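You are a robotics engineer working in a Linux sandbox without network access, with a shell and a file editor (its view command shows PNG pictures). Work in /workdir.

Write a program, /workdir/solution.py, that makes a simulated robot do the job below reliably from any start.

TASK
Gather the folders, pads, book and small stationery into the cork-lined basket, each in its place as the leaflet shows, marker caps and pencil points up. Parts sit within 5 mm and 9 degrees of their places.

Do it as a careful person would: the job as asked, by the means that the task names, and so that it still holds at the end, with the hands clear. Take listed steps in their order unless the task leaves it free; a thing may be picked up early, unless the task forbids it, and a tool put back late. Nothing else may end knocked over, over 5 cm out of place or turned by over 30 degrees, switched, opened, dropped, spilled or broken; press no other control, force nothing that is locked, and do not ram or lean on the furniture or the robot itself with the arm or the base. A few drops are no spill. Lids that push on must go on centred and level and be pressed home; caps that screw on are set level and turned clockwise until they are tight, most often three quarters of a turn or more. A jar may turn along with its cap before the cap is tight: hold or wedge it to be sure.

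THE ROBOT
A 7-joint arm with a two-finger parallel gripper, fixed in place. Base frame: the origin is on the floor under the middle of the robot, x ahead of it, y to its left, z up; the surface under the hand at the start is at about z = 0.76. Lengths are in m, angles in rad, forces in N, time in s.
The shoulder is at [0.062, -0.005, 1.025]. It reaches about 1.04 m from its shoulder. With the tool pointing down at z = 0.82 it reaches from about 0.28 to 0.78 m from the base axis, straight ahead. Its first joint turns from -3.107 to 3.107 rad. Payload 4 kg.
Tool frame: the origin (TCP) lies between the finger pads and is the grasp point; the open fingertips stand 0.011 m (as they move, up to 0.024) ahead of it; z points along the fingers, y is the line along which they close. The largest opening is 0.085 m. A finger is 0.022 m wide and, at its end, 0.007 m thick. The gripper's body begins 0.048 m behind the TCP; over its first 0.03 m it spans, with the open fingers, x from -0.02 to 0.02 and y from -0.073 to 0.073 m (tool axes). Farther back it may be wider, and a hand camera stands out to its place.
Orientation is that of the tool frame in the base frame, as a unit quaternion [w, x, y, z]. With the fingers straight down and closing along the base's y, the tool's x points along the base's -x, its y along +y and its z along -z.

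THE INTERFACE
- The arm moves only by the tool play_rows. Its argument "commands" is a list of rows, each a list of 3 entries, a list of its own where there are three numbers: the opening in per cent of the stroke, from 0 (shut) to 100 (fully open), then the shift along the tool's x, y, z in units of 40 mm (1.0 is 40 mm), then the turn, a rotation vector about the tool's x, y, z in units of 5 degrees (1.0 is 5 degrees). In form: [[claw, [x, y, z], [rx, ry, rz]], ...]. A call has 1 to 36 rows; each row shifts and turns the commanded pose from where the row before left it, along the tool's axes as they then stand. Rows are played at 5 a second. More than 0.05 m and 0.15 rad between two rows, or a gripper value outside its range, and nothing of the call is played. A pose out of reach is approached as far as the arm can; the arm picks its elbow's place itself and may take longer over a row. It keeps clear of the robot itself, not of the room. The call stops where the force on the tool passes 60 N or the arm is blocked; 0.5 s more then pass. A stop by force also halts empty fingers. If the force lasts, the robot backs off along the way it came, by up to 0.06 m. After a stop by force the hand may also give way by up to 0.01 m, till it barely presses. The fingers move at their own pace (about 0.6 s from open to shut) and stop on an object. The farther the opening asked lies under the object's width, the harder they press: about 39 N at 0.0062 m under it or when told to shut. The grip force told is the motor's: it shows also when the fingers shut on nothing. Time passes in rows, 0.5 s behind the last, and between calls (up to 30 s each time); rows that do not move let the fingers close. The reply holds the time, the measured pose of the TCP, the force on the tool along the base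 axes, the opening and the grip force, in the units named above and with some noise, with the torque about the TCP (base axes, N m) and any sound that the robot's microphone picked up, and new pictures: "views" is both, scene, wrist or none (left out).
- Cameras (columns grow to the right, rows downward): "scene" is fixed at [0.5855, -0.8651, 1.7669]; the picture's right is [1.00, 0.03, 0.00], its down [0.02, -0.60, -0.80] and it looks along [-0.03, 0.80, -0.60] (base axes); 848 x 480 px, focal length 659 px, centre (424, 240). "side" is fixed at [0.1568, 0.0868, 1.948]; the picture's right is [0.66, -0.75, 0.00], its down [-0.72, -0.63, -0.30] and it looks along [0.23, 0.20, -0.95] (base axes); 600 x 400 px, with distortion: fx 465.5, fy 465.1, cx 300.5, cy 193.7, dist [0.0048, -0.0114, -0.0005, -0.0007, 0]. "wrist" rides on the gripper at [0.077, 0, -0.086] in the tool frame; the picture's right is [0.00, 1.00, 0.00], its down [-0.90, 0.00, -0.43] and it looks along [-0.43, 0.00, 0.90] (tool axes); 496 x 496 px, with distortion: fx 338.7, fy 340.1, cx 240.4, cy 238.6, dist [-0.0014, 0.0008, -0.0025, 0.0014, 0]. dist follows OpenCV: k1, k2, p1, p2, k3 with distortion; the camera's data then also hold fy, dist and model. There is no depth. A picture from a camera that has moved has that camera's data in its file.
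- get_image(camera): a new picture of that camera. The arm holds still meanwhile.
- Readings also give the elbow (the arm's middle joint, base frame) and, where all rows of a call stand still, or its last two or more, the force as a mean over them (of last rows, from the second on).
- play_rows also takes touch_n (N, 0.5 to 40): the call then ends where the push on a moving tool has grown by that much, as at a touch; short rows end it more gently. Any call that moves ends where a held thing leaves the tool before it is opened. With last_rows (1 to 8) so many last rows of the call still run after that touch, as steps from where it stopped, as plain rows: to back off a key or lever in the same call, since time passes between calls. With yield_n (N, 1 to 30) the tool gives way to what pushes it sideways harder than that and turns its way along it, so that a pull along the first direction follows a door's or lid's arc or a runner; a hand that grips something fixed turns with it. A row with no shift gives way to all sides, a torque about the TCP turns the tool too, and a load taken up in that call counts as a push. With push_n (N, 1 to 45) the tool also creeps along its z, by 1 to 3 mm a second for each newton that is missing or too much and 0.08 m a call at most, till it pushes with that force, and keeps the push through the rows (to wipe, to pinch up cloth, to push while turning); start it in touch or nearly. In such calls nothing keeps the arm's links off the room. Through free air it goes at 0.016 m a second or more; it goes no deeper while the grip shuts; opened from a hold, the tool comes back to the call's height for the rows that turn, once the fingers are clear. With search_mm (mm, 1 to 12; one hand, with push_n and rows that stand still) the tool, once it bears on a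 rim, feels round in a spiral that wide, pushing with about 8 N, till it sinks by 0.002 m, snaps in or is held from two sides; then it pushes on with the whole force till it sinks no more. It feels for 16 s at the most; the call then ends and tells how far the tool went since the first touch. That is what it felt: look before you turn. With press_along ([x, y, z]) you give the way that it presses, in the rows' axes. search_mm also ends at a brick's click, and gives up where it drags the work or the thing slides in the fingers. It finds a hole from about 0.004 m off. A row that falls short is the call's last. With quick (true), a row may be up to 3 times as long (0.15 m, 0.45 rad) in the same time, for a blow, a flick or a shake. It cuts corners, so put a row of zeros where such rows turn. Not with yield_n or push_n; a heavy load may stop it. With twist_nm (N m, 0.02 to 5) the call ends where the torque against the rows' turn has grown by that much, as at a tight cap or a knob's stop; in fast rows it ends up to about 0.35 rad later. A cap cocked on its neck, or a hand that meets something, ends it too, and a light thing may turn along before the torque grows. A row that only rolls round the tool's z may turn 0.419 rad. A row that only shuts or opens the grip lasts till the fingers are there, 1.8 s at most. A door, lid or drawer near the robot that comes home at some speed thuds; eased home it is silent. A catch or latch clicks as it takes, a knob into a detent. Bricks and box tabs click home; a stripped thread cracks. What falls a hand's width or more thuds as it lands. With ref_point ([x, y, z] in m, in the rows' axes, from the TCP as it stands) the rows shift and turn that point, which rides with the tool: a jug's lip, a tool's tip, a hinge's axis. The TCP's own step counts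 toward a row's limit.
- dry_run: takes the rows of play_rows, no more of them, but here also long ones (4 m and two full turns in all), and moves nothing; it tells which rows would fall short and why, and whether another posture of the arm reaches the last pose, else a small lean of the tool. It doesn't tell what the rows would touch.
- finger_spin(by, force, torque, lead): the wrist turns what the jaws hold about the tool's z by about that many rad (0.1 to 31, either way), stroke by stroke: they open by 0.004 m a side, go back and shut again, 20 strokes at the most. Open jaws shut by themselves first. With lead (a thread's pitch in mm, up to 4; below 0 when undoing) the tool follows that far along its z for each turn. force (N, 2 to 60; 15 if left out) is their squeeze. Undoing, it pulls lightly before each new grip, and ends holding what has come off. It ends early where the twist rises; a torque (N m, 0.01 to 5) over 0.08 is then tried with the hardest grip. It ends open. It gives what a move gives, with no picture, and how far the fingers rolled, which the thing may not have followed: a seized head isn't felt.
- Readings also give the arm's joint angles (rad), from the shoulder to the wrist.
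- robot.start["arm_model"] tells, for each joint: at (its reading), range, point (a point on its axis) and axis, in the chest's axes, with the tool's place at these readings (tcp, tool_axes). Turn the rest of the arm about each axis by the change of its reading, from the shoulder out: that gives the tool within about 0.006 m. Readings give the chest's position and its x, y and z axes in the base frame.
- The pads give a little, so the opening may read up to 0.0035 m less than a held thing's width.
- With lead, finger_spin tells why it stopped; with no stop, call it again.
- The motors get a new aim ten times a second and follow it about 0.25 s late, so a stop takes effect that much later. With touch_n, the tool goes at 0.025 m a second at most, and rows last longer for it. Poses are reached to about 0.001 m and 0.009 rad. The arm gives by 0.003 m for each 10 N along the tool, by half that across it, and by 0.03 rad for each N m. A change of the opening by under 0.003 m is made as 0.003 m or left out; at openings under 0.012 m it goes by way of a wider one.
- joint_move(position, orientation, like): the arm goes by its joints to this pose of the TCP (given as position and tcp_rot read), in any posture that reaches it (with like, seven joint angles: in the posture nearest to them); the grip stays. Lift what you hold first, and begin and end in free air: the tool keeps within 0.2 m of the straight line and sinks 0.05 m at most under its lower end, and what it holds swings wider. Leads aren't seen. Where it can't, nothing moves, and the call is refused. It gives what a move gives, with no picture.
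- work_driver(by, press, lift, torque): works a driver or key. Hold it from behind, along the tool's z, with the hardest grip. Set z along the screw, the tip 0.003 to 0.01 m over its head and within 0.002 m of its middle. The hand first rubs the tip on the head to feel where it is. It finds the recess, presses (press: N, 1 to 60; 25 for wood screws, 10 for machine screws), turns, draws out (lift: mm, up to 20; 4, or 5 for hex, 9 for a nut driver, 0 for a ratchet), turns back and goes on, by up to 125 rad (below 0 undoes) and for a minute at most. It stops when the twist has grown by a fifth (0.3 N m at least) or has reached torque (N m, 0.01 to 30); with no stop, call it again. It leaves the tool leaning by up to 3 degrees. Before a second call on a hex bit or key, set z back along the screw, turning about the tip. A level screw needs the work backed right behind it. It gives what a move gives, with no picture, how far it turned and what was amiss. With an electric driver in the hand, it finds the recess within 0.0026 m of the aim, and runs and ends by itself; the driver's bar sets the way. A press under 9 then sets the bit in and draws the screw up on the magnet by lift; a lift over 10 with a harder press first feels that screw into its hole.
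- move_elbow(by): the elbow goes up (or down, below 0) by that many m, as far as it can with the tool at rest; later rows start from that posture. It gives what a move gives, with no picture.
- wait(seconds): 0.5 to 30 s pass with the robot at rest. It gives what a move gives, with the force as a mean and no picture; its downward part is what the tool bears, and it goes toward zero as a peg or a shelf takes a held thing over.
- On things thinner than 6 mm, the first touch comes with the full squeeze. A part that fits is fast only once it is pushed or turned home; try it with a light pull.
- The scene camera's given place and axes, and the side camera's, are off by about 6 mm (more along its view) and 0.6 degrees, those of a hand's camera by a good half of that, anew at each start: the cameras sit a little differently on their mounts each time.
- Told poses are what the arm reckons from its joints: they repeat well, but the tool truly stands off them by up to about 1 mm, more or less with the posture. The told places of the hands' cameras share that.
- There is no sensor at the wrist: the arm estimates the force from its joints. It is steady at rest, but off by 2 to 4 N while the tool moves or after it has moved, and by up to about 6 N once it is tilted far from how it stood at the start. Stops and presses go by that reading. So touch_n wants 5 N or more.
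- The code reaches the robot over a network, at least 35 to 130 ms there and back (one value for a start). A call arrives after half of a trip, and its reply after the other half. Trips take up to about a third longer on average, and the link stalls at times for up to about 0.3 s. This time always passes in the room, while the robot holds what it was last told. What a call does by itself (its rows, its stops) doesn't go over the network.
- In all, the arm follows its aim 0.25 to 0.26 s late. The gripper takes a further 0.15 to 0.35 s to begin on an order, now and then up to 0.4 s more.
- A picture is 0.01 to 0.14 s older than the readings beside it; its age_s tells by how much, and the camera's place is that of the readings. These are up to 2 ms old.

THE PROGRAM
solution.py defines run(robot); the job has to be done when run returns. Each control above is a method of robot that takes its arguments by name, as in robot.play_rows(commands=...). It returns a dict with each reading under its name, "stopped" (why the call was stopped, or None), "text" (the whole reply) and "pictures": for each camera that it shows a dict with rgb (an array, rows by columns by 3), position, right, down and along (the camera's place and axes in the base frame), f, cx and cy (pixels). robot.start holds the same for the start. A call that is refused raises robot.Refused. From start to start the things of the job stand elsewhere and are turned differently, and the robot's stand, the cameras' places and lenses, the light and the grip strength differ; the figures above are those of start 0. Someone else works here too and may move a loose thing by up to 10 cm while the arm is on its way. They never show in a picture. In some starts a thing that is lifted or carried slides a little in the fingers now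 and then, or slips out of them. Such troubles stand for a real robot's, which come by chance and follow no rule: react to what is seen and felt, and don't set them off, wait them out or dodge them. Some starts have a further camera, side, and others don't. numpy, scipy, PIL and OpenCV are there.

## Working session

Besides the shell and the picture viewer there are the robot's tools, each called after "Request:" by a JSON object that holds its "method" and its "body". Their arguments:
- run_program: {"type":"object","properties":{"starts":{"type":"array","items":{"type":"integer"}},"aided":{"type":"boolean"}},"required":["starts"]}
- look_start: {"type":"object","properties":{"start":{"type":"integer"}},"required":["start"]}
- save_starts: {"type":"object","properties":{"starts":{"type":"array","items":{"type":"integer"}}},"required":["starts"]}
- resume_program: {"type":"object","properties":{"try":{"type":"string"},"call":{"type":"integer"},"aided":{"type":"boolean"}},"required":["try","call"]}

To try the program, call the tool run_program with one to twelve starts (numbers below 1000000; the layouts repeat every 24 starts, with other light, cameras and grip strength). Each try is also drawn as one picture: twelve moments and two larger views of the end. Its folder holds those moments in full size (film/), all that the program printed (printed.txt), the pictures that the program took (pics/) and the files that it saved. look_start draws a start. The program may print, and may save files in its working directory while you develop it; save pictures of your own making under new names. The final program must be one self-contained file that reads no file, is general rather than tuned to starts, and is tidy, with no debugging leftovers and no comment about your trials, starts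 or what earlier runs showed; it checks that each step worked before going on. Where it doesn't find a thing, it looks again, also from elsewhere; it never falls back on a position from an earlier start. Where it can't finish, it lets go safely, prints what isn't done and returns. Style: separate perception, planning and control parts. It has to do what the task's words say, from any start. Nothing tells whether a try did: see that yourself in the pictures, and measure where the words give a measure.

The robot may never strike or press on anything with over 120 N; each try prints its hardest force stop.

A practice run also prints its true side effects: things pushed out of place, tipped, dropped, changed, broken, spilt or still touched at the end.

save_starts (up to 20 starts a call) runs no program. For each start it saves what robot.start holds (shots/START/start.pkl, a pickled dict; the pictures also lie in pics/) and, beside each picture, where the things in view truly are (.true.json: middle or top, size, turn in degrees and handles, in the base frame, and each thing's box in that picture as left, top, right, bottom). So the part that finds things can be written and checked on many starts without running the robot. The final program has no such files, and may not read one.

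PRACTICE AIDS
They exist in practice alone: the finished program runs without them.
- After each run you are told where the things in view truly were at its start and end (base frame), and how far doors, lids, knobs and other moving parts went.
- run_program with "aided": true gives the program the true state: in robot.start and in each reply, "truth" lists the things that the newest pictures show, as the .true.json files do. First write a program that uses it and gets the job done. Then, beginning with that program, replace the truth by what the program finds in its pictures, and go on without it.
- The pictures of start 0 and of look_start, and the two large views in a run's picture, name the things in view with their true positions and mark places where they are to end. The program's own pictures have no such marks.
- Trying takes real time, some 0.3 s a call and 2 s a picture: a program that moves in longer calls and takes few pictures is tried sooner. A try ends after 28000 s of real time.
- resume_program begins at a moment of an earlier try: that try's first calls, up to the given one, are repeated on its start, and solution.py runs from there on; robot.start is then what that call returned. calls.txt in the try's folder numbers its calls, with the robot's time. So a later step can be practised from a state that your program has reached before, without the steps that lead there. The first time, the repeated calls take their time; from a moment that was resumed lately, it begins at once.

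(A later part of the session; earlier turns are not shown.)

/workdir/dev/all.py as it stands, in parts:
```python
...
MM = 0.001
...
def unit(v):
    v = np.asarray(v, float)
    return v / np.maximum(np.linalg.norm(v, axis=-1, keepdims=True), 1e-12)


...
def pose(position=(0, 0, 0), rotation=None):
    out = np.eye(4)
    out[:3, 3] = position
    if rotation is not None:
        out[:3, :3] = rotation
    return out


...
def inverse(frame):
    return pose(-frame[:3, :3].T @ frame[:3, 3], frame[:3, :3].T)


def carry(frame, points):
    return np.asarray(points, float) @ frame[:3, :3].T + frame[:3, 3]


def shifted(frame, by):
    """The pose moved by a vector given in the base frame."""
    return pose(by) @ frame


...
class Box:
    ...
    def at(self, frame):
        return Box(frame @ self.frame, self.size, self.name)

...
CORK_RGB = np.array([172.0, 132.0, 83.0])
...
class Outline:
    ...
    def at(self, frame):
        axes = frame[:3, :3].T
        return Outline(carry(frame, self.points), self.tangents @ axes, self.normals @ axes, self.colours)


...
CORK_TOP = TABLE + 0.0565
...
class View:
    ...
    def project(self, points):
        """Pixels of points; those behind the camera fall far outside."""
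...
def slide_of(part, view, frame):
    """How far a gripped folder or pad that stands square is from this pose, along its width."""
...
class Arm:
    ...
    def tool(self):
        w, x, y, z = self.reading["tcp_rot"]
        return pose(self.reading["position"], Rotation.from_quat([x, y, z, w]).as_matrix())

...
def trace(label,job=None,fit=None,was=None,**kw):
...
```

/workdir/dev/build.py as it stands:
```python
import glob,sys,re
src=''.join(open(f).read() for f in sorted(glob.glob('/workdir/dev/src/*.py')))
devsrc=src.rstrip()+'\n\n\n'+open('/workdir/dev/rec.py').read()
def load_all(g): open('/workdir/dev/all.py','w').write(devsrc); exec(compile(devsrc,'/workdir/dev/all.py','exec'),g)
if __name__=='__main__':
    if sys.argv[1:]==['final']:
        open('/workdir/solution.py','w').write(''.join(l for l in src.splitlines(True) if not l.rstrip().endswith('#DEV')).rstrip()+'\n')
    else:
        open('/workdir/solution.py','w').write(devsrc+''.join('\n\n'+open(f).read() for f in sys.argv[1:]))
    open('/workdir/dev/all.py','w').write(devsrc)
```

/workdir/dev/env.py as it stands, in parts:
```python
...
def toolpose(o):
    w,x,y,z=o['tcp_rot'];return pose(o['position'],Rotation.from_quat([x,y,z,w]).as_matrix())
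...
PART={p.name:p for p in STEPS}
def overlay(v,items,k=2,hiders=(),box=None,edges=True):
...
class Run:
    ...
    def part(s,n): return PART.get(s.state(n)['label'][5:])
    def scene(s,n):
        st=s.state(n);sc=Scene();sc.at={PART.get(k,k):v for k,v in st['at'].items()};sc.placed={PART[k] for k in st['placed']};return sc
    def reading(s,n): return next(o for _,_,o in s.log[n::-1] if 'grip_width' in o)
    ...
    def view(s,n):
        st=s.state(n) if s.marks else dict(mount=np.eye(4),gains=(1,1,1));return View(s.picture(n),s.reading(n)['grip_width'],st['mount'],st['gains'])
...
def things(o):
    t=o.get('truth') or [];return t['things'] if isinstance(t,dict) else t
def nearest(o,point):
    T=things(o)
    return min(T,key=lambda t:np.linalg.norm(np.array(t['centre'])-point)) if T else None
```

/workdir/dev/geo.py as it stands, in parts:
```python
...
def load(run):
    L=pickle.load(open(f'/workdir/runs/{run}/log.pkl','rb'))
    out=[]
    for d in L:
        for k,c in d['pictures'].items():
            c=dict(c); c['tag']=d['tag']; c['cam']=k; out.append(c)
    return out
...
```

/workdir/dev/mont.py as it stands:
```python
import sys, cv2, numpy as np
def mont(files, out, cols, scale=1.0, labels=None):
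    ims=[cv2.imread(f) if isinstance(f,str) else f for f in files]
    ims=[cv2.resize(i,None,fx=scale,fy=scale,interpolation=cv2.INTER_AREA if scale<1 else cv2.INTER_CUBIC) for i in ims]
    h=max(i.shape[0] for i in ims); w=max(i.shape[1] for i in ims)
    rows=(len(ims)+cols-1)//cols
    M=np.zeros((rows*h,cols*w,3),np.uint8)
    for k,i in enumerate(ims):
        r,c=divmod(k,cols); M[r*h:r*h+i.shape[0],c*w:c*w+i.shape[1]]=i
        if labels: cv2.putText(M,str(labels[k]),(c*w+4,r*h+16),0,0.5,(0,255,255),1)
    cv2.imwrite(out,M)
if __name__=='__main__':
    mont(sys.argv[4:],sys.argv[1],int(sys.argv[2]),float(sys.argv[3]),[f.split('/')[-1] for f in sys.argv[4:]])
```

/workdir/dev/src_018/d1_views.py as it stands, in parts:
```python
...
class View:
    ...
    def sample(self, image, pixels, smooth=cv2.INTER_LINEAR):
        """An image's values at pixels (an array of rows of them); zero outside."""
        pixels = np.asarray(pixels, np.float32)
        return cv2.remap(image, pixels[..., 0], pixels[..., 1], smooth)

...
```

View /workdir/runs/019_start32/film.png

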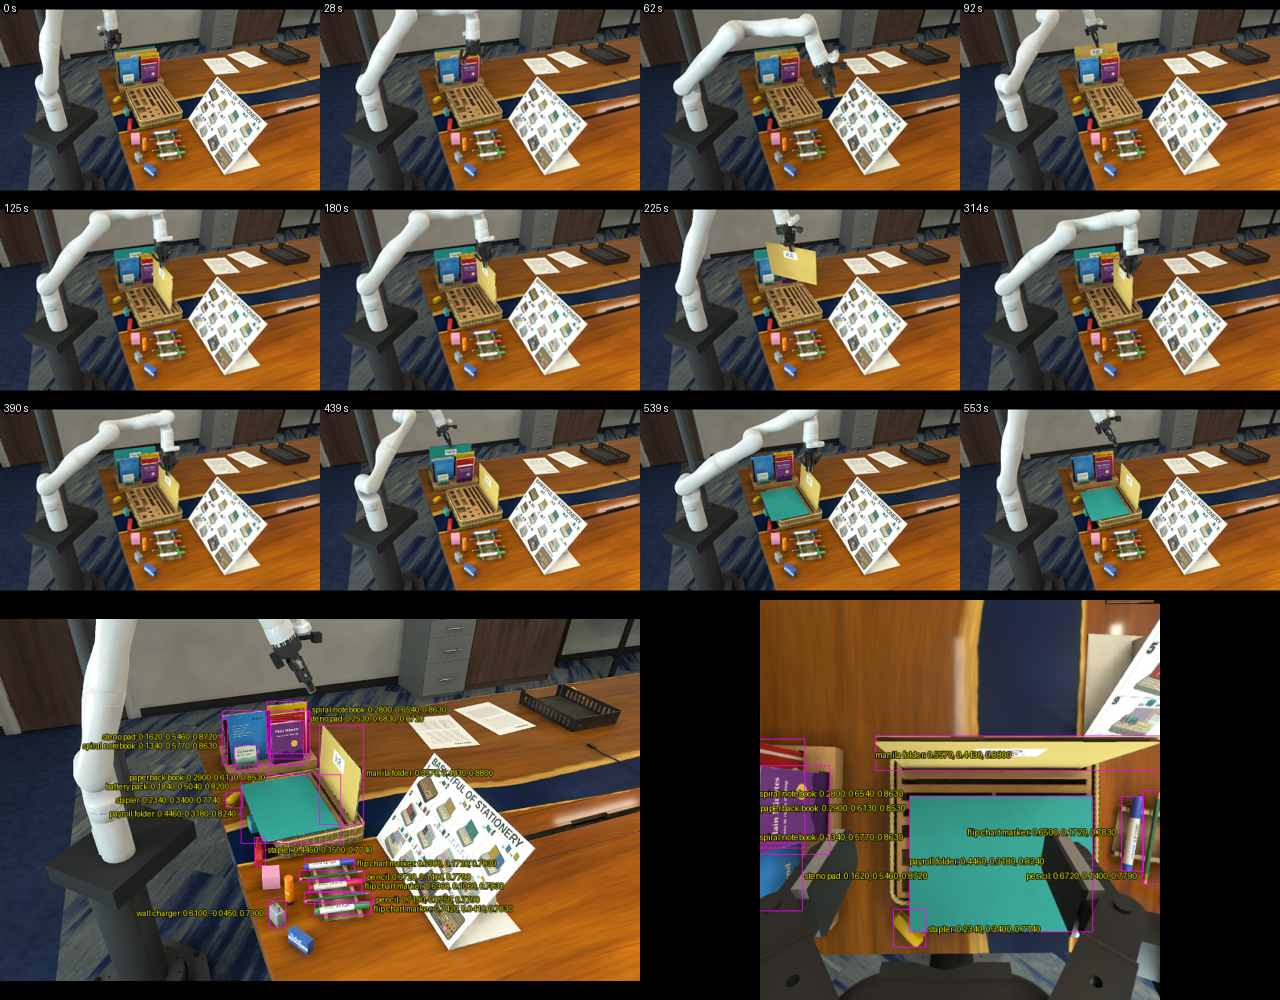

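```bash
cd /workdir/dev; cat > t49.py <<'E'
from env import *
R=Run(sys.argv[1]);p=PART[sys.argv[2]];a,b=int(sys.argv[3]),int(sys.argv[4]);B=R.scene(b+5).at['basket'];I=inverse(B)
key={'manila folder':'manila','payroll folder':'payroll'}.get(p.name,'steno')
for n in range(a,b+1):
    name,k,o=R.log[n]
    if 'position' not in o: print(n,name);continue
    T=I@toolpose(o);c=[t for t in things(o) if key in t['name']]
    s=''
    if c:
        t=min(c,key=lambda t:np.linalg.norm(np.array(t['centre'])-o['position']));s='%s yaw %.0f tilt %d foot %.0f'%(np.round(carry(I,t['centre'])*1000),t['yaw'],t['tilt'],(t['foot_top_z'][0]-CORK_TOP)*1000)
    print(n,name[:5],len(k.get('commands',[])),np.round(T[:3,3]*1000,1),'z',np.round(T[:3,2],2),'w %.1f'%(o['grip_width']*1000),'F',o['wrist_force'],s,'STOP' if o['stopped'] else '')
E
python3 t49.py 019_start33 "manila folder" 44 80; python3 t49.py 019_start32 "manila folder" 46 70
```

```text
44 play_ 11 [-357.6  -23.9  218.9] z [ 0.01  0.36 -0.93] w 6.0 F [0.4, 1.2, -1.9] [-357.  -28.  107.] yaw 44 tilt 0 foot -6 
45 play_ 12 [-329.7  -66.8  416. ] z [ 0.01  0.36 -0.93] w 6.0 F [1.5, 0.9, 0.3] [-329.  -70.  304.] yaw 44 tilt 0 foot 190 
46 joint 0 [ -2.1 -68.6 412.5] z [ 0.34  0.09 -0.94] w 6.0 F [-1.8, 2.9, -0.8] [ -8. -59. 300.] yaw -45 tilt 5 foot 186 
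47 get_image
48 play_ 13 [ -3.3  83.1 236.4] z [ 0.34  0.1  -0.93] w 6.0 F [-1.9, 1.0, -0.7] [ -9.  94. 124.] yaw -45 tilt 6 foot 9 
49 get_image
50 play_ 4 [ -3.8  82.4 235.7] z [ 0.34  0.08 -0.94] w 6.0 F [-1.8, 1.0, 0.5] [-10.  92. 123.] yaw -45 tilt 5 foot 8 
51 play_ 36 [ -0.6  88.5 219.9] z [ 0.34  0.06 -0.94] w 6.0 F [0.1, 0.6, 1.3] [ -8.  96. 108.] yaw -45 tilt 4 foot -9 STOP
52 play_ 6 [ -4.4  82.7 235.4] z [ 0.35  0.09 -0.93] w 6.0 F [-0.6, 1.4, -1.1] [-11.  93. 124.] yaw -45 tilt 6 foot 7 
53 play_ 5 [ -4.4  82.7 247.9] z [ 0.35  0.09 -0.93] w 6.0 F [-0.2, 1.1, 0.2] [-11.  93. 136.] yaw -45 tilt 6 foot 19 
54 play_ 7 [ -4.1  65.9 247.9] z [ 0.34  0.   -0.94] w 6.0 F [0.4, 0.9, -0.6] [-11.  66. 136.] yaw -45 tilt 2 foot 18 
55 play_ 17 [ -5.9  66.3 229.2] z [ 0.35  0.   -0.94] w 6.0 F [-3.0, 1.3, 6.3] [-11.  66. 117.] yaw -45 tilt 1 foot 1 
56 play_ 2 [ -5.7  66.3 229.5] z [ 0.36  0.   -0.93] w 12.7 F [-1.1, 2.0, 2.2] [-11.  64. 114.] yaw -45 tilt 1 foot 1 
57 play_ 19 [104.6  66.2 226.4] z [ 0. -0. -1.] w 12.7 F [-0.4, 0.5, 0.1] [-11.  66. 114.] yaw -45 tilt 0 foot 1 
58 play_ 2 [104.6  66.2 226.6] z [-0. -0. -1.] w 6.0 F [-0.2, 0.1, 0.2] [-11.  66. 114.] yaw -45 tilt 0 foot 1 
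59 get_image
60 play_ 2 [104.6  66.2 226.6] z [-0. -0. -1.] w 12.7 F [-0.3, 0.3, -0.1] [-11.  64. 114.] yaw -45 tilt 1 foot 1 
61 play_ 20 [-10.   66.1 224.5] z [ 0.34  0.   -0.94] w 12.7 F [-1.5, 1.9, 0.0] [-11.  66. 114.] yaw -45 tilt 0 foot 1 
62 play_ 2 [ -9.9  66.1 224.7] z [ 0.34  0.   -0.94] w 6.0 F [-1.5, 1.9, 0.4] [-11.  66. 114.] yaw -45 tilt 0 foot 1 
63 play_ 5 [ -9.8  66.4 236.9] z [ 0.34  0.   -0.94] w 6.0 F [-1.5, 1.4, -2.5] [-11.  66. 125.] yaw -45 tilt 0 foot 13 
64 play_ 7 [ -3.6  82.  235.7] z [ 0.34  0.09 -0.94] w 6.0 F [-2.7, -0.6, -1.4] [ -4.  92. 125.] yaw -45 tilt 5 foot 12 
65 play_ 36 [ -2.   88.8 217.3] z [ 0.34  0.06 -0.94] w 6.0 F [-0.3, 0.1, 0.8] [ -7.  96. 107.] yaw -45 tilt 5 foot -12 STOP
66 play_ 6 [ -5.2  81.5 234.1] z [ 0.35  0.09 -0.93] w 6.0 F [-1.2, 1.1, -0.8] [ -9.  91. 124.] yaw -44 tilt 6 foot 6 
67 play_ 5 [ -5.5  80.8 247. ] z [ 0.35  0.09 -0.93] w 6.0 F [-1.0, 1.2, -1.6] [ -9.  91. 137.] yaw -44 tilt 6 foot 19 
68 play_ 7 [ -5.4  65.7 246.9] z [ 0.35  0.   -0.94] w 6.0 F [-2.1, 1.2, -1.3] [ -9.  66. 136.] yaw -44 tilt 2 foot 18 
69 play_ 17 [ -6.7  65.2 228.2] z [ 0.35  0.01 -0.93] w 6.0 F [-2.7, 2.3, 3.6] [-10.  65. 117.] yaw -44 tilt 1 foot 1 
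70 play_ 2 [ -6.4  64.9 228.5] z [ 0.36  0.   -0.93] w 12.7 F [0.1, 1.1, -0.6] [-10.  65. 114.] yaw -44 tilt 0 foot 1 
71 play_ 19 [104.2  65.5 225.4] z [ 0.01 -0.   -1.  ] w 12.7 F [-0.9, -0.6, 2.7] [-10.  65. 114.] yaw -44 tilt 0 foot 1 
72 play_ 2 [103.9  66.3 226.4] z [ 0. -0. -1.] w 6.0 F [-1.7, 1.2, 0.0] [-10.  65. 114.] yaw -44 tilt 0 foot 1 
73 get_image
74 play_ 2 [103.9  66.3 226.4] z [ 0. -0. -1.] w 12.7 F [-1.5, 1.2, 0.1] [-10.  64. 114.] yaw -44 tilt 1 foot 1 
75 play_ 20 [ -8.3  66.3 224. ] z [ 0.34  0.   -0.94] w 12.7 F [-1.2, 1.2, 1.1] [-10.  65. 114.] yaw -44 tilt 0 foot 1 
76 play_ 2 [ -8.3  66.3 224.1] z [ 0.34  0.   -0.94] w 6.0 F [-1.5, 0.9, 1.0] [-11.  66. 114.] yaw -45 tilt 0 foot 1 
77 play_ 5 [ -8.5  66.4 236.1] z [ 0.34  0.   -0.94] w 6.0 F [-0.9, 1.3, -2.1] [-10.  66. 125.] yaw -45 tilt 0 foot 13 
78 play_ 7 [ -3.6  81.8 235.3] z [ 0.35  0.09 -0.93] w 6.0 F [-0.7, 0.9, -0.7] [ -5.  91. 125.] yaw -45 tilt 5 foot 12 
79 play_ 36 [ -0.6  89.9 215.8] z [ 0.35  0.05 -0.94] w 6.0 F [-1.1, 0.8, 0.6] [ -7.  96. 106.] yaw -45 tilt 4 foot -13 STOP
80 play_ 4 [ -0.6  89.5 217. ] z [ 0.35  0.05 -0.94] w 6.0 F [-0.7, 0.9, -1.8] [ -7.  96. 107.] yaw -45 tilt 4 foot -12 
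46 get_image
47 play_ 4 [ -1.7  82.9 235.8] z [ 0.18  0.09 -0.98] w 5.9 F [-0.9, 0.7, 0.1] [-15.  93. 117.] yaw -44 tilt 6 foot -4 
48 play_ 36 [ -1.   87.7 223.8] z [ 0.16  0.06 -0.99] w 5.9 F [0.5, -0.9, -0.6] [-18.  94. 105.] yaw -45 tilt 6 foot -19 STOP
49 play_ 5 [ -3.4  83.2 236.1] z [ 0.19  0.08 -0.98] w 5.9 F [0.4, 0.6, -2.5] [-17.  92. 117.] yaw -44 tilt 5 foot -3 
50 play_ 5 [ -3.1  83.3 248.1] z [ 0.19  0.08 -0.98] w 5.9 F [-0.4, 0.2, -2.6] [-17.  92. 129.] yaw -44 tilt 5 foot 9 
51 play_ 6 [ -3.3  65.5 247.6] z [ 0.19 -0.   -0.98] w 5.9 F [0.7, 0.7, -0.7] [-16.  65. 129.] yaw -45 tilt 3 foot 7 
52 play_ 17 [ -5.   64.7 235.2] z [ 0.2   0.01 -0.98] w 5.9 F [-1.4, 1.9, 11.4] [-14.  65. 115.] yaw -45 tilt 1 foot 1 
53 play_ 2 [ -4.9  64.6 235.2] z [ 0.2   0.01 -0.98] w 12.7 F [0.2, 0.7, 0.8] [-14.  65. 115.] yaw -45 tilt 1 foot 1 
54 play_ 19 [103.6  65.3 226.3] z [ 0.02 -0.01 -1.  ] w 12.7 F [-1.5, 1.0, 0.5] [-14.  65. 115.] yaw -45 tilt 1 foot 1 
55 play_ 2 [103.5  65.5 226.3] z [ 0.02 -0.01 -1.  ] w 5.9 F [-1.0, 1.4, 0.2] [-14.  65. 115.] yaw -45 tilt 1 foot 1 
56 get_image
57 play_ 2 [103.5  65.5 226.7] z [ 0.02 -0.01 -1.  ] w 12.7 F [-1.2, 1.2, 0.2] [-14.  65. 115.] yaw -45 tilt 1 foot 1 
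58 play_ 15 [ 20.5  65.3 226. ] z [ 0.17  0.   -0.99] w 12.7 F [0.3, -0.1, 1.0] [-14.  65. 115.] yaw -45 tilt 1 foot 1 
59 play_ 2 [ 20.5  65.3 225.9] z [ 0.17  0.   -0.99] w 5.9 F [0.4, 0.0, 0.9] [-14.  65. 115.] yaw -45 tilt 1 foot 1 
60 play_ 5 [ 20.5  65.7 237.5] z [ 0.17  0.   -0.98] w 5.9 F [-0.7, 0.6, -3.3] [-14.  65. 127.] yaw -45 tilt 1 foot 13 
61 play_ 8 [ -2.1  83.1 236.8] z [ 0.17  0.08 -0.98] w 5.9 F [-0.1, -0.4, -1.6] [-36.  92. 127.] yaw -45 tilt 5 foot 13 
62 play_ 36 [ -2.9  88.2 223.4] z [ 0.16  0.06 -0.99] w 5.9 F [0.4, 1.0, -0.6] [-38.  95. 114.] yaw -45 tilt 4 foot -3 STOP
63 play_ 5 [ -1.4  83.1 236.8] z [ 0.19  0.08 -0.98] w 5.9 F [0.7, 0.2, -1.9] [-33.  91. 126.] yaw -45 tilt 5 foot 13 
64 play_ 5 [ -1.3  83.1 248.1] z [ 0.19  0.08 -0.98] w 5.9 F [0.1, 0.4, -3.2] [-33.  92. 138.] yaw -45 tilt 5 foot 25 
65 play_ 6 [ -1.3  65.2 248.4] z [ 0.19 -0.   -0.98] w 5.9 F [-0.2, 0.0, -2.7] [-35.  65. 138.] yaw -45 tilt 0 foot 25 
66 play_ 17 [ -2.5  64.4 226.6] z [ 0.18 -0.   -0.98] w 5.9 F [-0.2, -1.3, 2.2] [-36.  63. 116.] yaw -45 tilt 1 foot 2 
67 play_ 2 [ -2.2  65.4 225.4] z [ 0.18 -0.   -0.98] w 12.7 F [0.2, -0.6, 1.2] [-36.  66. 116.] yaw -45 tilt 2 foot 1 
68 play_ 19 [105.4  64.6 226.5] z [ 0.01 -0.   -1.  ] w 12.7 F [0.0, 2.6, 0.5] [-36.  63. 116.] yaw -45 tilt 1 foot 1 
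69 play_ 2 [105.1  64.8 227.6] z [ 0.01 -0.   -1.  ] w 5.9 F [0.1, 2.1, 0.7] [-36.  63. 116.] yaw -45 tilt 1 foot 1 
70 get_image
```

```bash
cd /workdir/dev; cat > t50.py <<'E'
from env import *
ims=[]
for r,n,true,name in (('019_start32',56,-14,'manila folder'),('019_start33',59,-11,'manila folder'),('019_start33',213,None,'yellow steno pad')):
    R=Run(r);p=PART[name];v=R.view(n);B=R.scene(n+50).at['basket'];T=inverse(B)@v.tool
    st=B@pose((p.mouth[0],T[1,3],0))
    if true is None: true=(carry(inverse(st),nearest(R.reading(n),v.tool[:3,3]-Z*.1)['centre'])[0])*1000
    print(true,slide_of(p,v,st)*1000)
    ims.append(overlay(v,[(p.shape,st@pose(X*true*MM))],1))
cv2.imwrite('/tmp/a.png',np.hstack(ims))
E
python3 t50.py; cat src/d2_fits.py
```

```text
-14 -9.722704656568325
-11 -6.136500040802001
-12.185438792090643 -12.114597096275977
@dataclass
class Sighting:
    """Edges of a shape as one view shows them: for each point, the line that it must lie on."""

    view: View
    points: np.ndarray
    lines: np.ndarray
    weights: np.ndarray
    expected: int

    def misses(self, frame, camera=None):
        """How far, in pixels, the points lie off their lines when the shape is at that pose."""
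        local = carry(inverse(self.view.frame if camera is None else camera) @ frame, self.points)
        return self.view.focal[0] * np.sum(self.lines * local, axis=1) / local[:, 2]


def visible_outline(view, shape, frame, hiders):
    eye = carry(inverse(frame), view.eye)
    spacing = np.clip(5 * np.linalg.norm(eye - Z * 0.05) / view.focal[0], 2 * MM, 6 * MM)
    outline = shape.outline(eye, spacing)
    seen = outline.at(frame)
    pixels = view.project(seen.points)
    share = np.linalg.norm(view.project(seen.points + spacing * seen.tangents) - pixels, axis=1) / 3.5
    keep = view.shows(pixels) & (np.diff(np.floor(np.r_[0, np.cumsum(np.minimum(share, 1))] + 0.5)) > 0)
    for box in hiders:
        keep &= ~box.blocks(view.eye, seen.points + 1 * MM * seen.normals)
    return outline.only(keep)


def find_edges(view, shape, frame, reach, hiders=(), leniency=0.0):
    """Searches across the shape's outline, up to so many pixels, for where the picture has its edges.

    The leniency is what an edge counts that has not the expected colour inside.
    """
    outline = visible_outline(view, shape, frame, hiders)
    if len(outline.points) < 3:
        return Sighting(view, np.zeros((0, 3)), np.zeros((0, 3)), np.zeros(0), 0)
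    seen = outline.at(frame)
    pixels = view.project(seen.points)
    along = unit(view.project(seen.points + 1e-4 * seen.tangents) - pixels)
    across = np.c_[along[:, 1], -along[:, 0]]
    across *= np.sign(np.sum((view.project(seen.points + 1e-4 * seen.normals) - pixels) * across, axis=1))[:, None]

    steps = np.arange(-np.ceil(reach) - 3, np.ceil(reach) + 3.01, 0.5)
    track = pixels[:, None] + across[:, None] * steps[:, None]
    profile = np.mean([view.sample(view.rgb, track + k * along[:, None], cv2.INTER_CUBIC) for k in (-1, 0, 1)], axis=0)
    fall = profile[:, 4:-6] - profile[:, 6:-4]
    change = np.linalg.norm(fall, axis=2)
    fitting = np.ones((len(pixels), len(steps) - 12))
    for colour in set(outline.colours):
        rows = outline.colours == colour
        if colour == RELIEF:
            change[rows] = np.maximum(fall[rows].sum(2), 0) / np.sqrt(3)
        else:
            like = view.sample(view.likeness(colour), track[rows])
            inside = np.maximum(np.maximum(like[:, 1:-11], like[:, 3:-9]), like[:, 5:-7])
            fitting[rows] = np.maximum(inside, leniency) * (1 - 0.7 * np.minimum(like[:, 9:-3], like[:, 11:-1]))
    before, here, after = change[:, :-2], change[:, 1:-1], change[:, 2:]
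    offsets = steps[6:-6] + 0.25 * (before - after) / np.minimum(before - 2 * here + after, -1e-6)
    clear = view.sample(view.free, track[:, 6:-6], cv2.INTER_NEAREST) > 0
    merit = ((here >= before) & (here > after) & (here > 5) & clear) * fitting * here / (here + 10)
    best = np.arange(len(pixels)), np.argmax(merit * np.exp(-0.4 * (steps[6:-6] / reach) ** 2), axis=1)
    good = merit[best] > 0.1
    if not good.any():
        return Sighting(view, np.zeros((0, 3)), np.zeros((0, 3)), np.zeros(0), len(good))
    found = (pixels + across * offsets[best][:, None])[good]
    lines = np.cross(view.rays(found), view.rays(found + along[good]))
    lines /= np.linalg.norm(lines[:, :2], axis=1, keepdims=True)
    return Sighting(view, outline.points[good], lines, np.minimum(2 * merit[best][good], 1), len(good))


@dataclass
class Fit:
    frame: np.ndarray
    support: float  # the share of the outline in sight that lies on edges of the picture
    count: int  # how many points of the outline were in sight

    def holds(self, support=0.55, count=15):
        return self.support >= support and self.count >= count

    def merit(self):
        return self.support * min(1, self.count / 40)


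def solve_robustly(misses, weights, freedom, tolerance, step):
    """Gauss-Newton on pixel misses, against a prior of zero with the given spreads."""
    freedom = np.asarray(freedom, float)
    weights = weights * min(1, 60 / max(weights.sum(), 1)) / 0.5**2
    for round_ in range(6):
        now = misses(step)
        slopes = np.array([misses(step + 1e-6 * axis) - now for axis in np.eye(len(step))]).T / 1e-6
        trust = weights / (1 + (now / (tolerance * max(1, 3 - round_))) ** 2) ** 2
        normal = slopes.T @ (slopes * trust[:, None]) + np.diag(freedom**-2)
        step = step - np.linalg.solve(normal, slopes.T @ (trust * now) + step / freedom**2)
    return step


def fit_shape(shape, guess, views, freedom, hiders=(), reaches=(8, 4, 2), pivot=np.eye(4), leniency=0.0):
    """Moves a shape from its guessed pose until its outline lies on the edges of the views.

    The freedom gives the spreads of shift and turn along the axes of the pivot, a pose in the shape's frame.
    """
    frame, back = guess, inverse(pivot)
    for reach in reaches:
        sightings = [find_edges(view, shape, frame, reach, hiders, leniency) for view in views]
        offset = back @ inverse(guess) @ frame @ pivot
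        start = np.r_[offset[:3, 3], rotvec(offset)]

        def misses(step):
            return np.concatenate([s.misses(guess @ pivot @ twist(step) @ back) for s in sightings])

        weights = np.concatenate([s.weights for s in sightings])
        step = solve_robustly(misses, weights, freedom, max(0.7, reach / 4), start)
        frame = guess @ pivot @ twist(step) @ back
    count = sum(s.expected for s in sightings)
    return Fit(frame, np.sum(weights * np.exp(-0.5 * (misses(step) / 1.0) ** 2)) / max(count, 1), count)


def scan(views, marks, centre, reach, yaws, step=3 * MM, keep=3):
    """The best upright poses, within reach of a centre, for marks: (colour, weight, points in the thing's frame)."""
    radius = max(np.linalg.norm(points[:, :2], axis=1).max() for _, _, points in marks)
    cells, border = int(reach / step), int(radius / step) + 2
    ticks = np.arange(-cells - border, cells + border + 1) * step
    grid = np.stack(np.meshgrid(centre[0] + ticks, centre[1] + ticks, indexing="ij"), axis=-1)
    layers = {}

    def layer(colour, level):
        if (colour, level) not in layers:
            points = np.dstack([grid, np.full(grid.shape[:2], centre[2] + level * 4 * MM)])
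            total, seen = 0, 0
            for view in views:
                pixels = view.project(points)
                free = view.sample(view.free, pixels, cv2.INTER_NEAREST).astype(np.float32)
                total, seen = total + free * view.sample(view.likeness(colour), pixels), seen + free
            layers[colour, level] = total / (seen + 0.3)
        return layers[colour, level]

    size = 2 * cells + 1
    scores = np.zeros((len(yaws), size, size), np.float32)
    for score, yaw in zip(scores, yaws):
        for colour, weight, points in marks:
            places = np.round(points @ rot(Z * yaw).T / [step, step, 4 * MM]).astype(int) + [border, border, 0]
            part = np.zeros_like(score)
            for i, j, level in places:
                part += layer(colour, level)[i:i + size, j:j + size]
            score += weight / len(points) * part
    best = []
    for _ in range(keep):
        k, i, j = np.unravel_index(np.argmax(scores), scores.shape)
        best.append((float(scores[k, i, j]), upright(*grid[i + border, j + border], centre[2], yaws[k])))
        alike = np.abs(wrap(np.asarray(yaws) - yaws[k])) < 30 * DEG
        scores[alike, max(0, i - 4):i + 5, max(0, j - 4):j + 5] = -np.inf
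    return best
```

View /tmp/a.png

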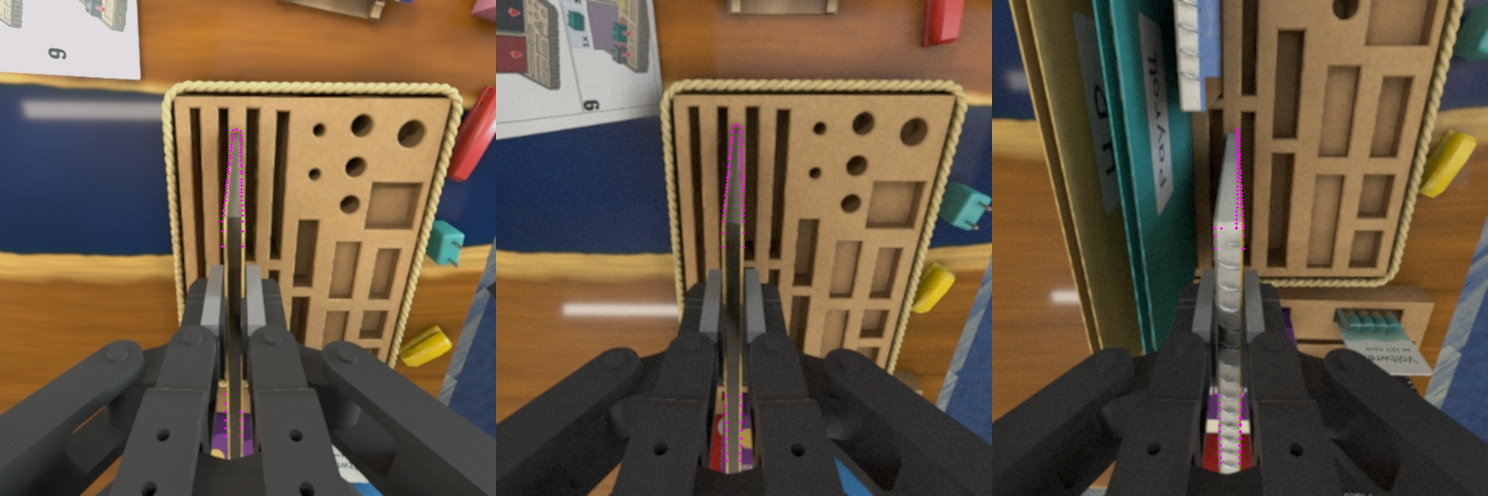

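```bash
cd /workdir/dev; cat > t51.py <<'E'
from env import *
C=[];ims=[]
for d in sorted(glob.glob('/workdir/runs/0*')):
    if not os.path.exists(d+'/snap.pkl') or not os.path.exists(d+'/trace.txt'): continue
    T=open(d+'/trace.txt').read().splitlines();L=[l for l in T if 'NOTE squared' in l]
    if not L or d.endswith('018_start105'): continue
    R=Run(d.split('/')[-1])
    for l in L:
        n=int(l.split()[0]);p=R.part(n)
        if R.log[n][0]!='get_image': continue
        v=R.view(n);B=R.scene(n+1).at['basket'];later=[m for m in R.marks if m>n]
        if later: B=R.scene(later[0]+1).at['basket']
        Tt=inverse(B)@v.tool;st=B@pose((p.mouth[0],Tt[1,3],0));t=nearest(R.reading(n),v.tool[:3,3]-Z*.1)
        if t is None: continue
        c=carry(inverse(st),t['centre'])*1000
        nxt=[x for x in T if ' insert ' in x and int(x.split()[0])>n][:1]
        print(d[-12:],n,p.name,l.split()[-1],'true',np.round(c,1),t['tilt'],nxt[0].split('sunk')[1] if nxt else '')
        C.append((d.split('/')[-1],n,p.name,st,c))
        if 'folder' in p.name:
            k=v.project(carry(st,[c[0]*MM+np.sign(Tt[0,0])*p.size[0]/2,0,p.size[2]])).astype(int)
            im=overlay(v,[],4);cv2.circle(im,(k[0]*4+2,k[1]*4+2),3,(255,0,255),-1);ims.append(im[110*4:290*4,205*4:270*4])
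pickle.dump(C,open('sq.pkl','wb'))
cv2.imwrite('/tmp/a.png',np.hstack(ims[:3]+ims[-8:-6]+ims[-3:-2]))
E
python3 t51.py
```

```text
s/011_start0 53 manila folder 3.8 true [  2.1  -1.2 114.9] 0  47.5 of 48.2 stopped False
s/011_start2 63 manila folder 1.7 true [  1.4  -0.1 115.3] 1  47.3 of 48.2 stopped False
/012_start31 52 manila folder 2.8 true [  4.    0.4 111.5] 0  48.5 of 48.2 stopped False
/019_start32 56 manila folder 22.0 true [-13.5  -1.4 115.4] 1  1.4 of 48.2 stopped True
/019_start32 70 manila folder -16.3 true [-36.1  -1.9 116.4] 1  3.6 of 48.2 stopped True
/019_start32 84 manila folder -3.3 true [-20.6  -1.4 116.4] 1  3.3 of 48.2 stopped True
/019_start32 113 manila folder -3.7 true [-17.7  -1.7 116.4] 1  2.3 of 48.2 stopped True
/019_start32 127 manila folder -10.3 true [-15.6  -1.6 116.4] 1  5.2 of 48.2 stopped True
/019_start32 141 manila folder 1.3 true [ -6.4  -0.8 114.4] 0  2.8 of 48.2 stopped True
/019_start32 170 manila folder -4.9 true [ -7.1  -1.8 114.4] 0  48.7 of 48.2 stopped False
/019_start32 218 payroll folder -11.5 true [ 24.   -5.5 111.5] 13 
/019_start33 59 manila folder -6.1 true [-11.    0.1 114.5] 0  7.0 of 48.2 stopped True
/019_start33 73 manila folder -4.9 true [-10.3  -0.7 114.5] 0  9.3 of 48.2 stopped True
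/019_start33 89 manila folder -7.9 true [-11.7   0.1 114.5] 0  2.2 of 48.2 stopped True
/019_start33 119 manila folder -6.9 true [ -8.7  -0.1 114.5] 0  48.1 of 48.2 stopped False
/019_start33 213 yellow steno pad -12.0 true [-12.2   0.5 110.5] 2  35.7 of 36.2 stopped False
```

View /tmp/a.png

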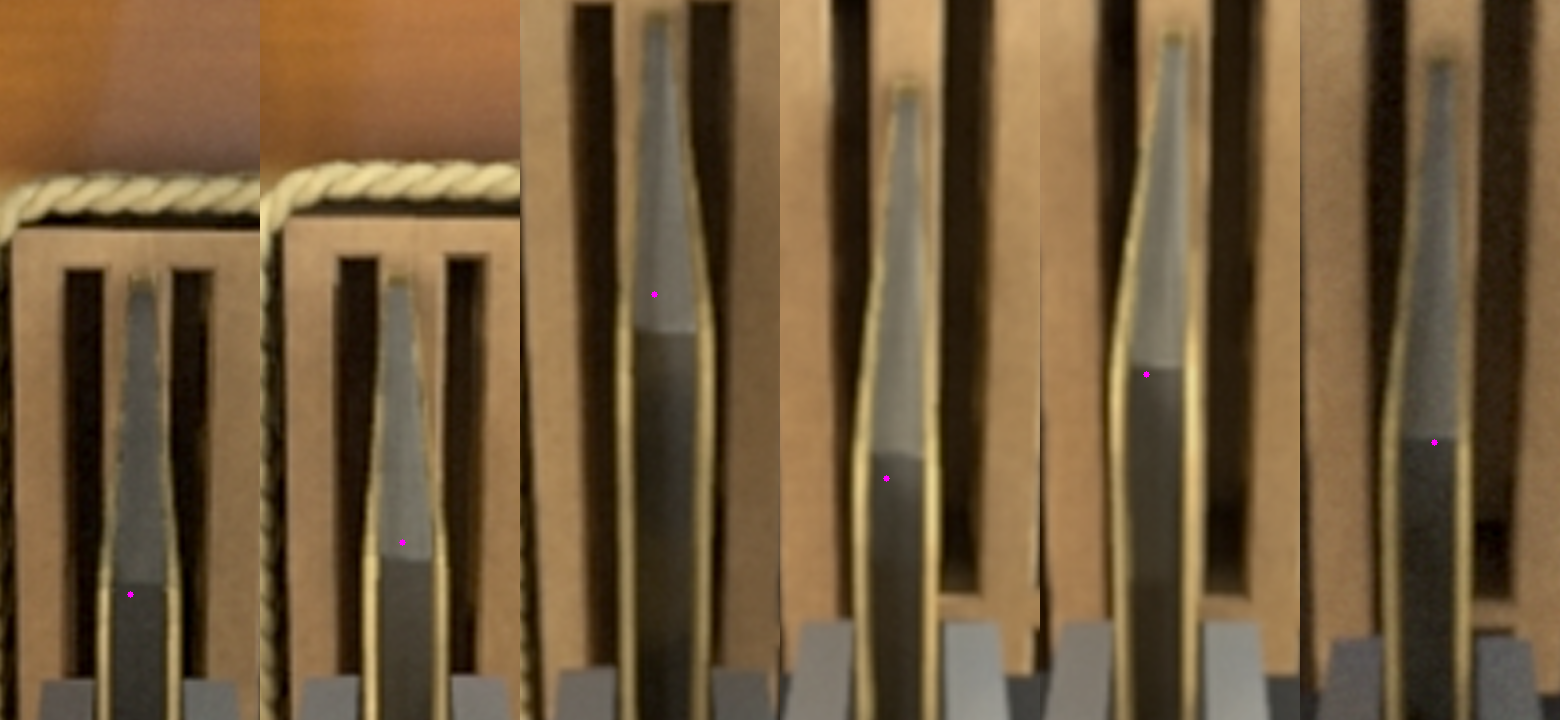

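```bash
cd /workdir/dev; cat src/d1_views.py | sed -n 1,73p; grep -n "CORK_RGB\|^COLOURS\|\"cork\"" src/*.py; cat > t52.py <<'E'
from env import *
def slide2(part, view, frame):
    end = np.sign(carry(inverse(frame), view.eye)[0])
    outward = np.arange(-26, 25, 0.5) * MM
    points = np.stack(np.meshgrid(end * (part.size[0] / 2 + outward), np.arange(-3, 3.1, 0.5) * MM, 0), axis=-1)[:, :, 0]
    rgb = view.sample(view.rgb, view.project(carry(frame, points)))
    cork = np.exp(-(np.linalg.norm(unit(rgb) - unit(CORK_RGB), axis=2) / 0.12) ** 2)
    steps = [(cork[:, k:k + 8].mean(1) - cork[:, k - 12:k].mean(1)).max() for k in range(12, len(outward) - 8)]
    return end * outward[12 + np.argmax(steps)],max(steps),cork
ims=[]
for r,n,name,st,c in pickle.load(open('sq.pkl','rb')):
    v=Run(r).view(n);s,m,cork=slide2(PART[name],v,st);print(r,n,name,'true %.1f got %.1f  %.2f'%(c[0],s*1000,m));ims+=[cork,cork[:2]*0+.5]
cv2.imwrite('/tmp/a.png',cv2.resize(np.uint8(np.vstack(ims)*255),None,fx=4,fy=3))
E
python3 t52.py
```

```text
# ======================================================================================
# Perception: pictures, outlines and fits
# ======================================================================================


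class View:
    """One picture of the wrist camera, with what the hand hides in it."""

    def __init__(self, picture, opening, mount_error=np.eye(4), gains=(1, 1, 1)):
        axes = np.array([picture["right"], picture["down"], picture["along"]]).T
        self.told = pose(picture["position"], Rotation.from_matrix(axes).as_matrix())
        self.tool = self.told @ inverse(CAMERA_MOUNT)
        self.focal = np.array([picture["f"], picture.get("fy", picture["f"])])
        self.centre = np.array([picture["cx"], picture["cy"]])
        self.distortion = np.array(picture.get("dist", np.zeros(5)), float)
        self.raw = np.asarray(picture["rgb"], np.float32)
        self.opening = opening
        self.adjust(mount_error, gains)

    def adjust(self, mount_error, gains):
        """Takes in what is known of the camera's mount and of its colour cast."""
        self.frame = self.told @ mount_error
        self.eye = self.frame[:3, 3]
        self.rgb = self.raw * np.float32(gains)
        self.maps = {}
        self.free = np.zeros(self.raw.shape[:2], np.uint8)
        self.free[3:-3, 3:-3] = 1
        self.leave_out(box.at(self.tool) for box in hand_boxes(self.opening)[:13])

    def leave_out(self, boxes):
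        """Disregards these boxes and what lies behind them."""
        for box in boxes:
            corners = self.project(box.grown(1.2 * MM).corners())
            cv2.fillConvexPoly(self.free, cv2.convexHull(np.round(corners).astype(np.int32)), 0)

    def project(self, points):
        """Pixels of points; those behind the camera fall far outside."""
        local = carry(inverse(self.frame), points)
        depth = np.maximum(local[..., 2], 0.1 * np.hypot(local[..., 0], local[..., 1]) + 1e-9)
        x, y = local[..., 0] / depth, local[..., 1] / depth
        square = x * x + y * y
        k1, k2, p1, p2 = np.multiply.outer(self.distortion[:4], square < 2)
        gain = 1 + square * (k1 + square * k2)
        bent = np.stack([x * gain + 2 * p1 * x * y + p2 * (square + 2 * x * x),
                         y * gain + 2 * p2 * x * y + p1 * (square + 2 * y * y)], axis=-1)
        return bent * self.focal + self.centre

    def rays(self, pixels):
        """Rays of pixels in the camera's frame, at unit depth."""
        matrix = np.array([[self.focal[0], 0, self.centre[0]], [0, self.focal[1], self.centre[1]], [0, 0, 1]])
        flat = cv2.undistortPoints(np.reshape(pixels, (-1, 1, 2)).astype(float), matrix, self.distortion)
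        return np.c_[flat.reshape(-1, 2), np.ones(len(flat))]

    def sample(self, image, pixels, smooth=cv2.INTER_LINEAR):
        """An image's values at pixels (an array of rows of them); zero outside."""
        pixels = np.asarray(pixels, np.float32)
        return cv2.remap(image, pixels[..., 0], pixels[..., 1], smooth)

    def shows(self, pixels):
        return self.sample(self.free, pixels[None], cv2.INTER_NEAREST)[0] > 0

    def likeness(self, colour):
        """How well each pixel agrees with a colour, from 0 to 1."""
        if colour == RELIEF and colour not in self.maps:
            light = np.log(cv2.GaussianBlur(self.rgb, (0, 0), 0.8).sum(2) + 40)
            self.maps[colour] = np.clip((light - cv2.GaussianBlur(light, (0, 0), 10)) / 0.15, -1, 1)
        if colour not in self.maps:
            if "hsv" not in self.maps:
                self.maps["hsv"] = cv2.cvtColor(cv2.GaussianBlur(self.rgb, (0, 0), 0.7) / 255, cv2.COLOR_RGB2HSV)
            self.maps[colour] = COLOURS[colour].likeness(self.maps["hsv"]).astype(np.float32)
        return self.maps[colour]


src/c1_shapes.py:21:COLOURS = {
src/c1_shapes.py:42:CORK_RGB = np.array([172.0, 132.0, 83.0])
src/c2_things.py:155:    "basket": [solid("cork", (-178, 178), (-133, 133), (-56, 0))]
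src/d3_scene.py:154:    return CORK_RGB / np.median(np.vstack(samples), axis=0)
011_start0 53 manila folder true 2.1 got -2.0  0.70
011_start2 63 manila folder true 1.4 got -3.5  0.66
012_start31 52 manila folder true 4.0 got -2.0  0.58
019_start32 56 manila folder true -13.5 got -19.0  0.63
019_start32 70 manila folder true -36.1 got 17.0  0.35
019_start32 84 manila folder true -20.6 got 16.5  0.25
019_start32 113 manila folder true -17.7 got 17.5  0.36
019_start32 127 manila folder true -15.6 got -20.0  0.45
019_start32 141 manila folder true -6.4 got -9.5  0.63
019_start32 170 manila folder true -7.1 got -10.5  0.63
019_start32 218 payroll folder true 24.0 got 4.0  0.00
019_start33 59 manila folder true -11.0 got -16.0  0.65
019_start33 73 manila folder true -10.3 got -14.5  0.66
019_start33 89 manila folder true -11.7 got -17.5  0.51
019_start33 119 manila folder true -8.7 got -12.5  0.64
019_start33 213 yellow steno pad true -12.2 got -15.0  0.89
```

```bash
cd /workdir/dev; cat > t52.py <<'E'
from env import *
def slide2(part, view, frame):
    end, outward = np.sign(carry(inverse(frame), view.eye)[0]), np.arange(-40, 28, 0.25) * MM
    line = carry(frame, Z * part.size[2] + np.outer(end * (part.size[0] / 2 + outward), X))
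    rgb = np.mean([view.sample(view.rgb, view.project(line + frame[:3, 1] * aside * MM)[None])[0] for aside in (-0.4, 0, 0.4)], axis=0) + 20
    light, grey = np.log(rgb.sum(1)), rgb.min(1) / rgb.max(1) > 0.7
    steps = [(light[k:k + 6].mean() - light[k - 6:k].mean()) * grey[k - 8:k + 8].mean() ** 4 for k in range(8, len(line) - 8)]
    s=np.array(steps);k=np.argmax(s);s2=s.copy();s2[max(0,k-8):k+8]=0
    return end * outward[8 + k],s[k],s2.max(),(rgb.min(1) / rgb.max(1))[k:k+16].min()
for r,n,name,st,c in pickle.load(open('sq.pkl','rb')):
    st=shifted(st,Z*(CORK_TOP-st[2,3]))
    v=Run(r).view(n);s,*m=slide2(PART[name],v,st);print(r,n,name,'true %.1f got %.1f'%(c[0],s*1000),np.round(m,2))
E
python3 t52.py
```

```text
011_start0 53 manila folder true 2.1 got 3.8 [0.27 0.11 0.83]
011_start2 63 manila folder true 1.4 got 0.5 [0.34 0.08 0.78]
012_start31 52 manila folder true 4.0 got 2.0 [0.06 0.02 0.66]
019_start32 56 manila folder true -13.5 got -11.8 [0.45 0.1  0.73]
019_start32 70 manila folder true -36.1 got -31.0 [0.48 0.14 0.79]
019_start32 84 manila folder true -20.6 got -16.5 [0.22 0.07 0.7 ]
019_start32 113 manila folder true -17.7 got -15.0 [0.41 0.1  0.79]
019_start32 127 manila folder true -15.6 got -13.5 [0.32 0.1  0.78]
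019_start32 141 manila folder true -6.4 got -5.5 [0.43 0.07 0.75]
019_start32 170 manila folder true -7.1 got -6.8 [0.43 0.09 0.77]
019_start32 218 payroll folder true 24.0 got -20.8 [0.06 0.06 0.81]
019_start33 59 manila folder true -11.0 got -10.2 [0.32 0.11 0.79]
019_start33 73 manila folder true -10.3 got -9.8 [0.36 0.1  0.81]
019_start33 89 manila folder true -11.7 got -11.5 [0.44 0.09 0.82]
019_start33 119 manila folder true -8.7 got -8.0 [0.33 0.09 0.81]
019_start33 213 yellow steno pad true -12.2 got -30.0 [0.15 0.15 0.9 ]
```

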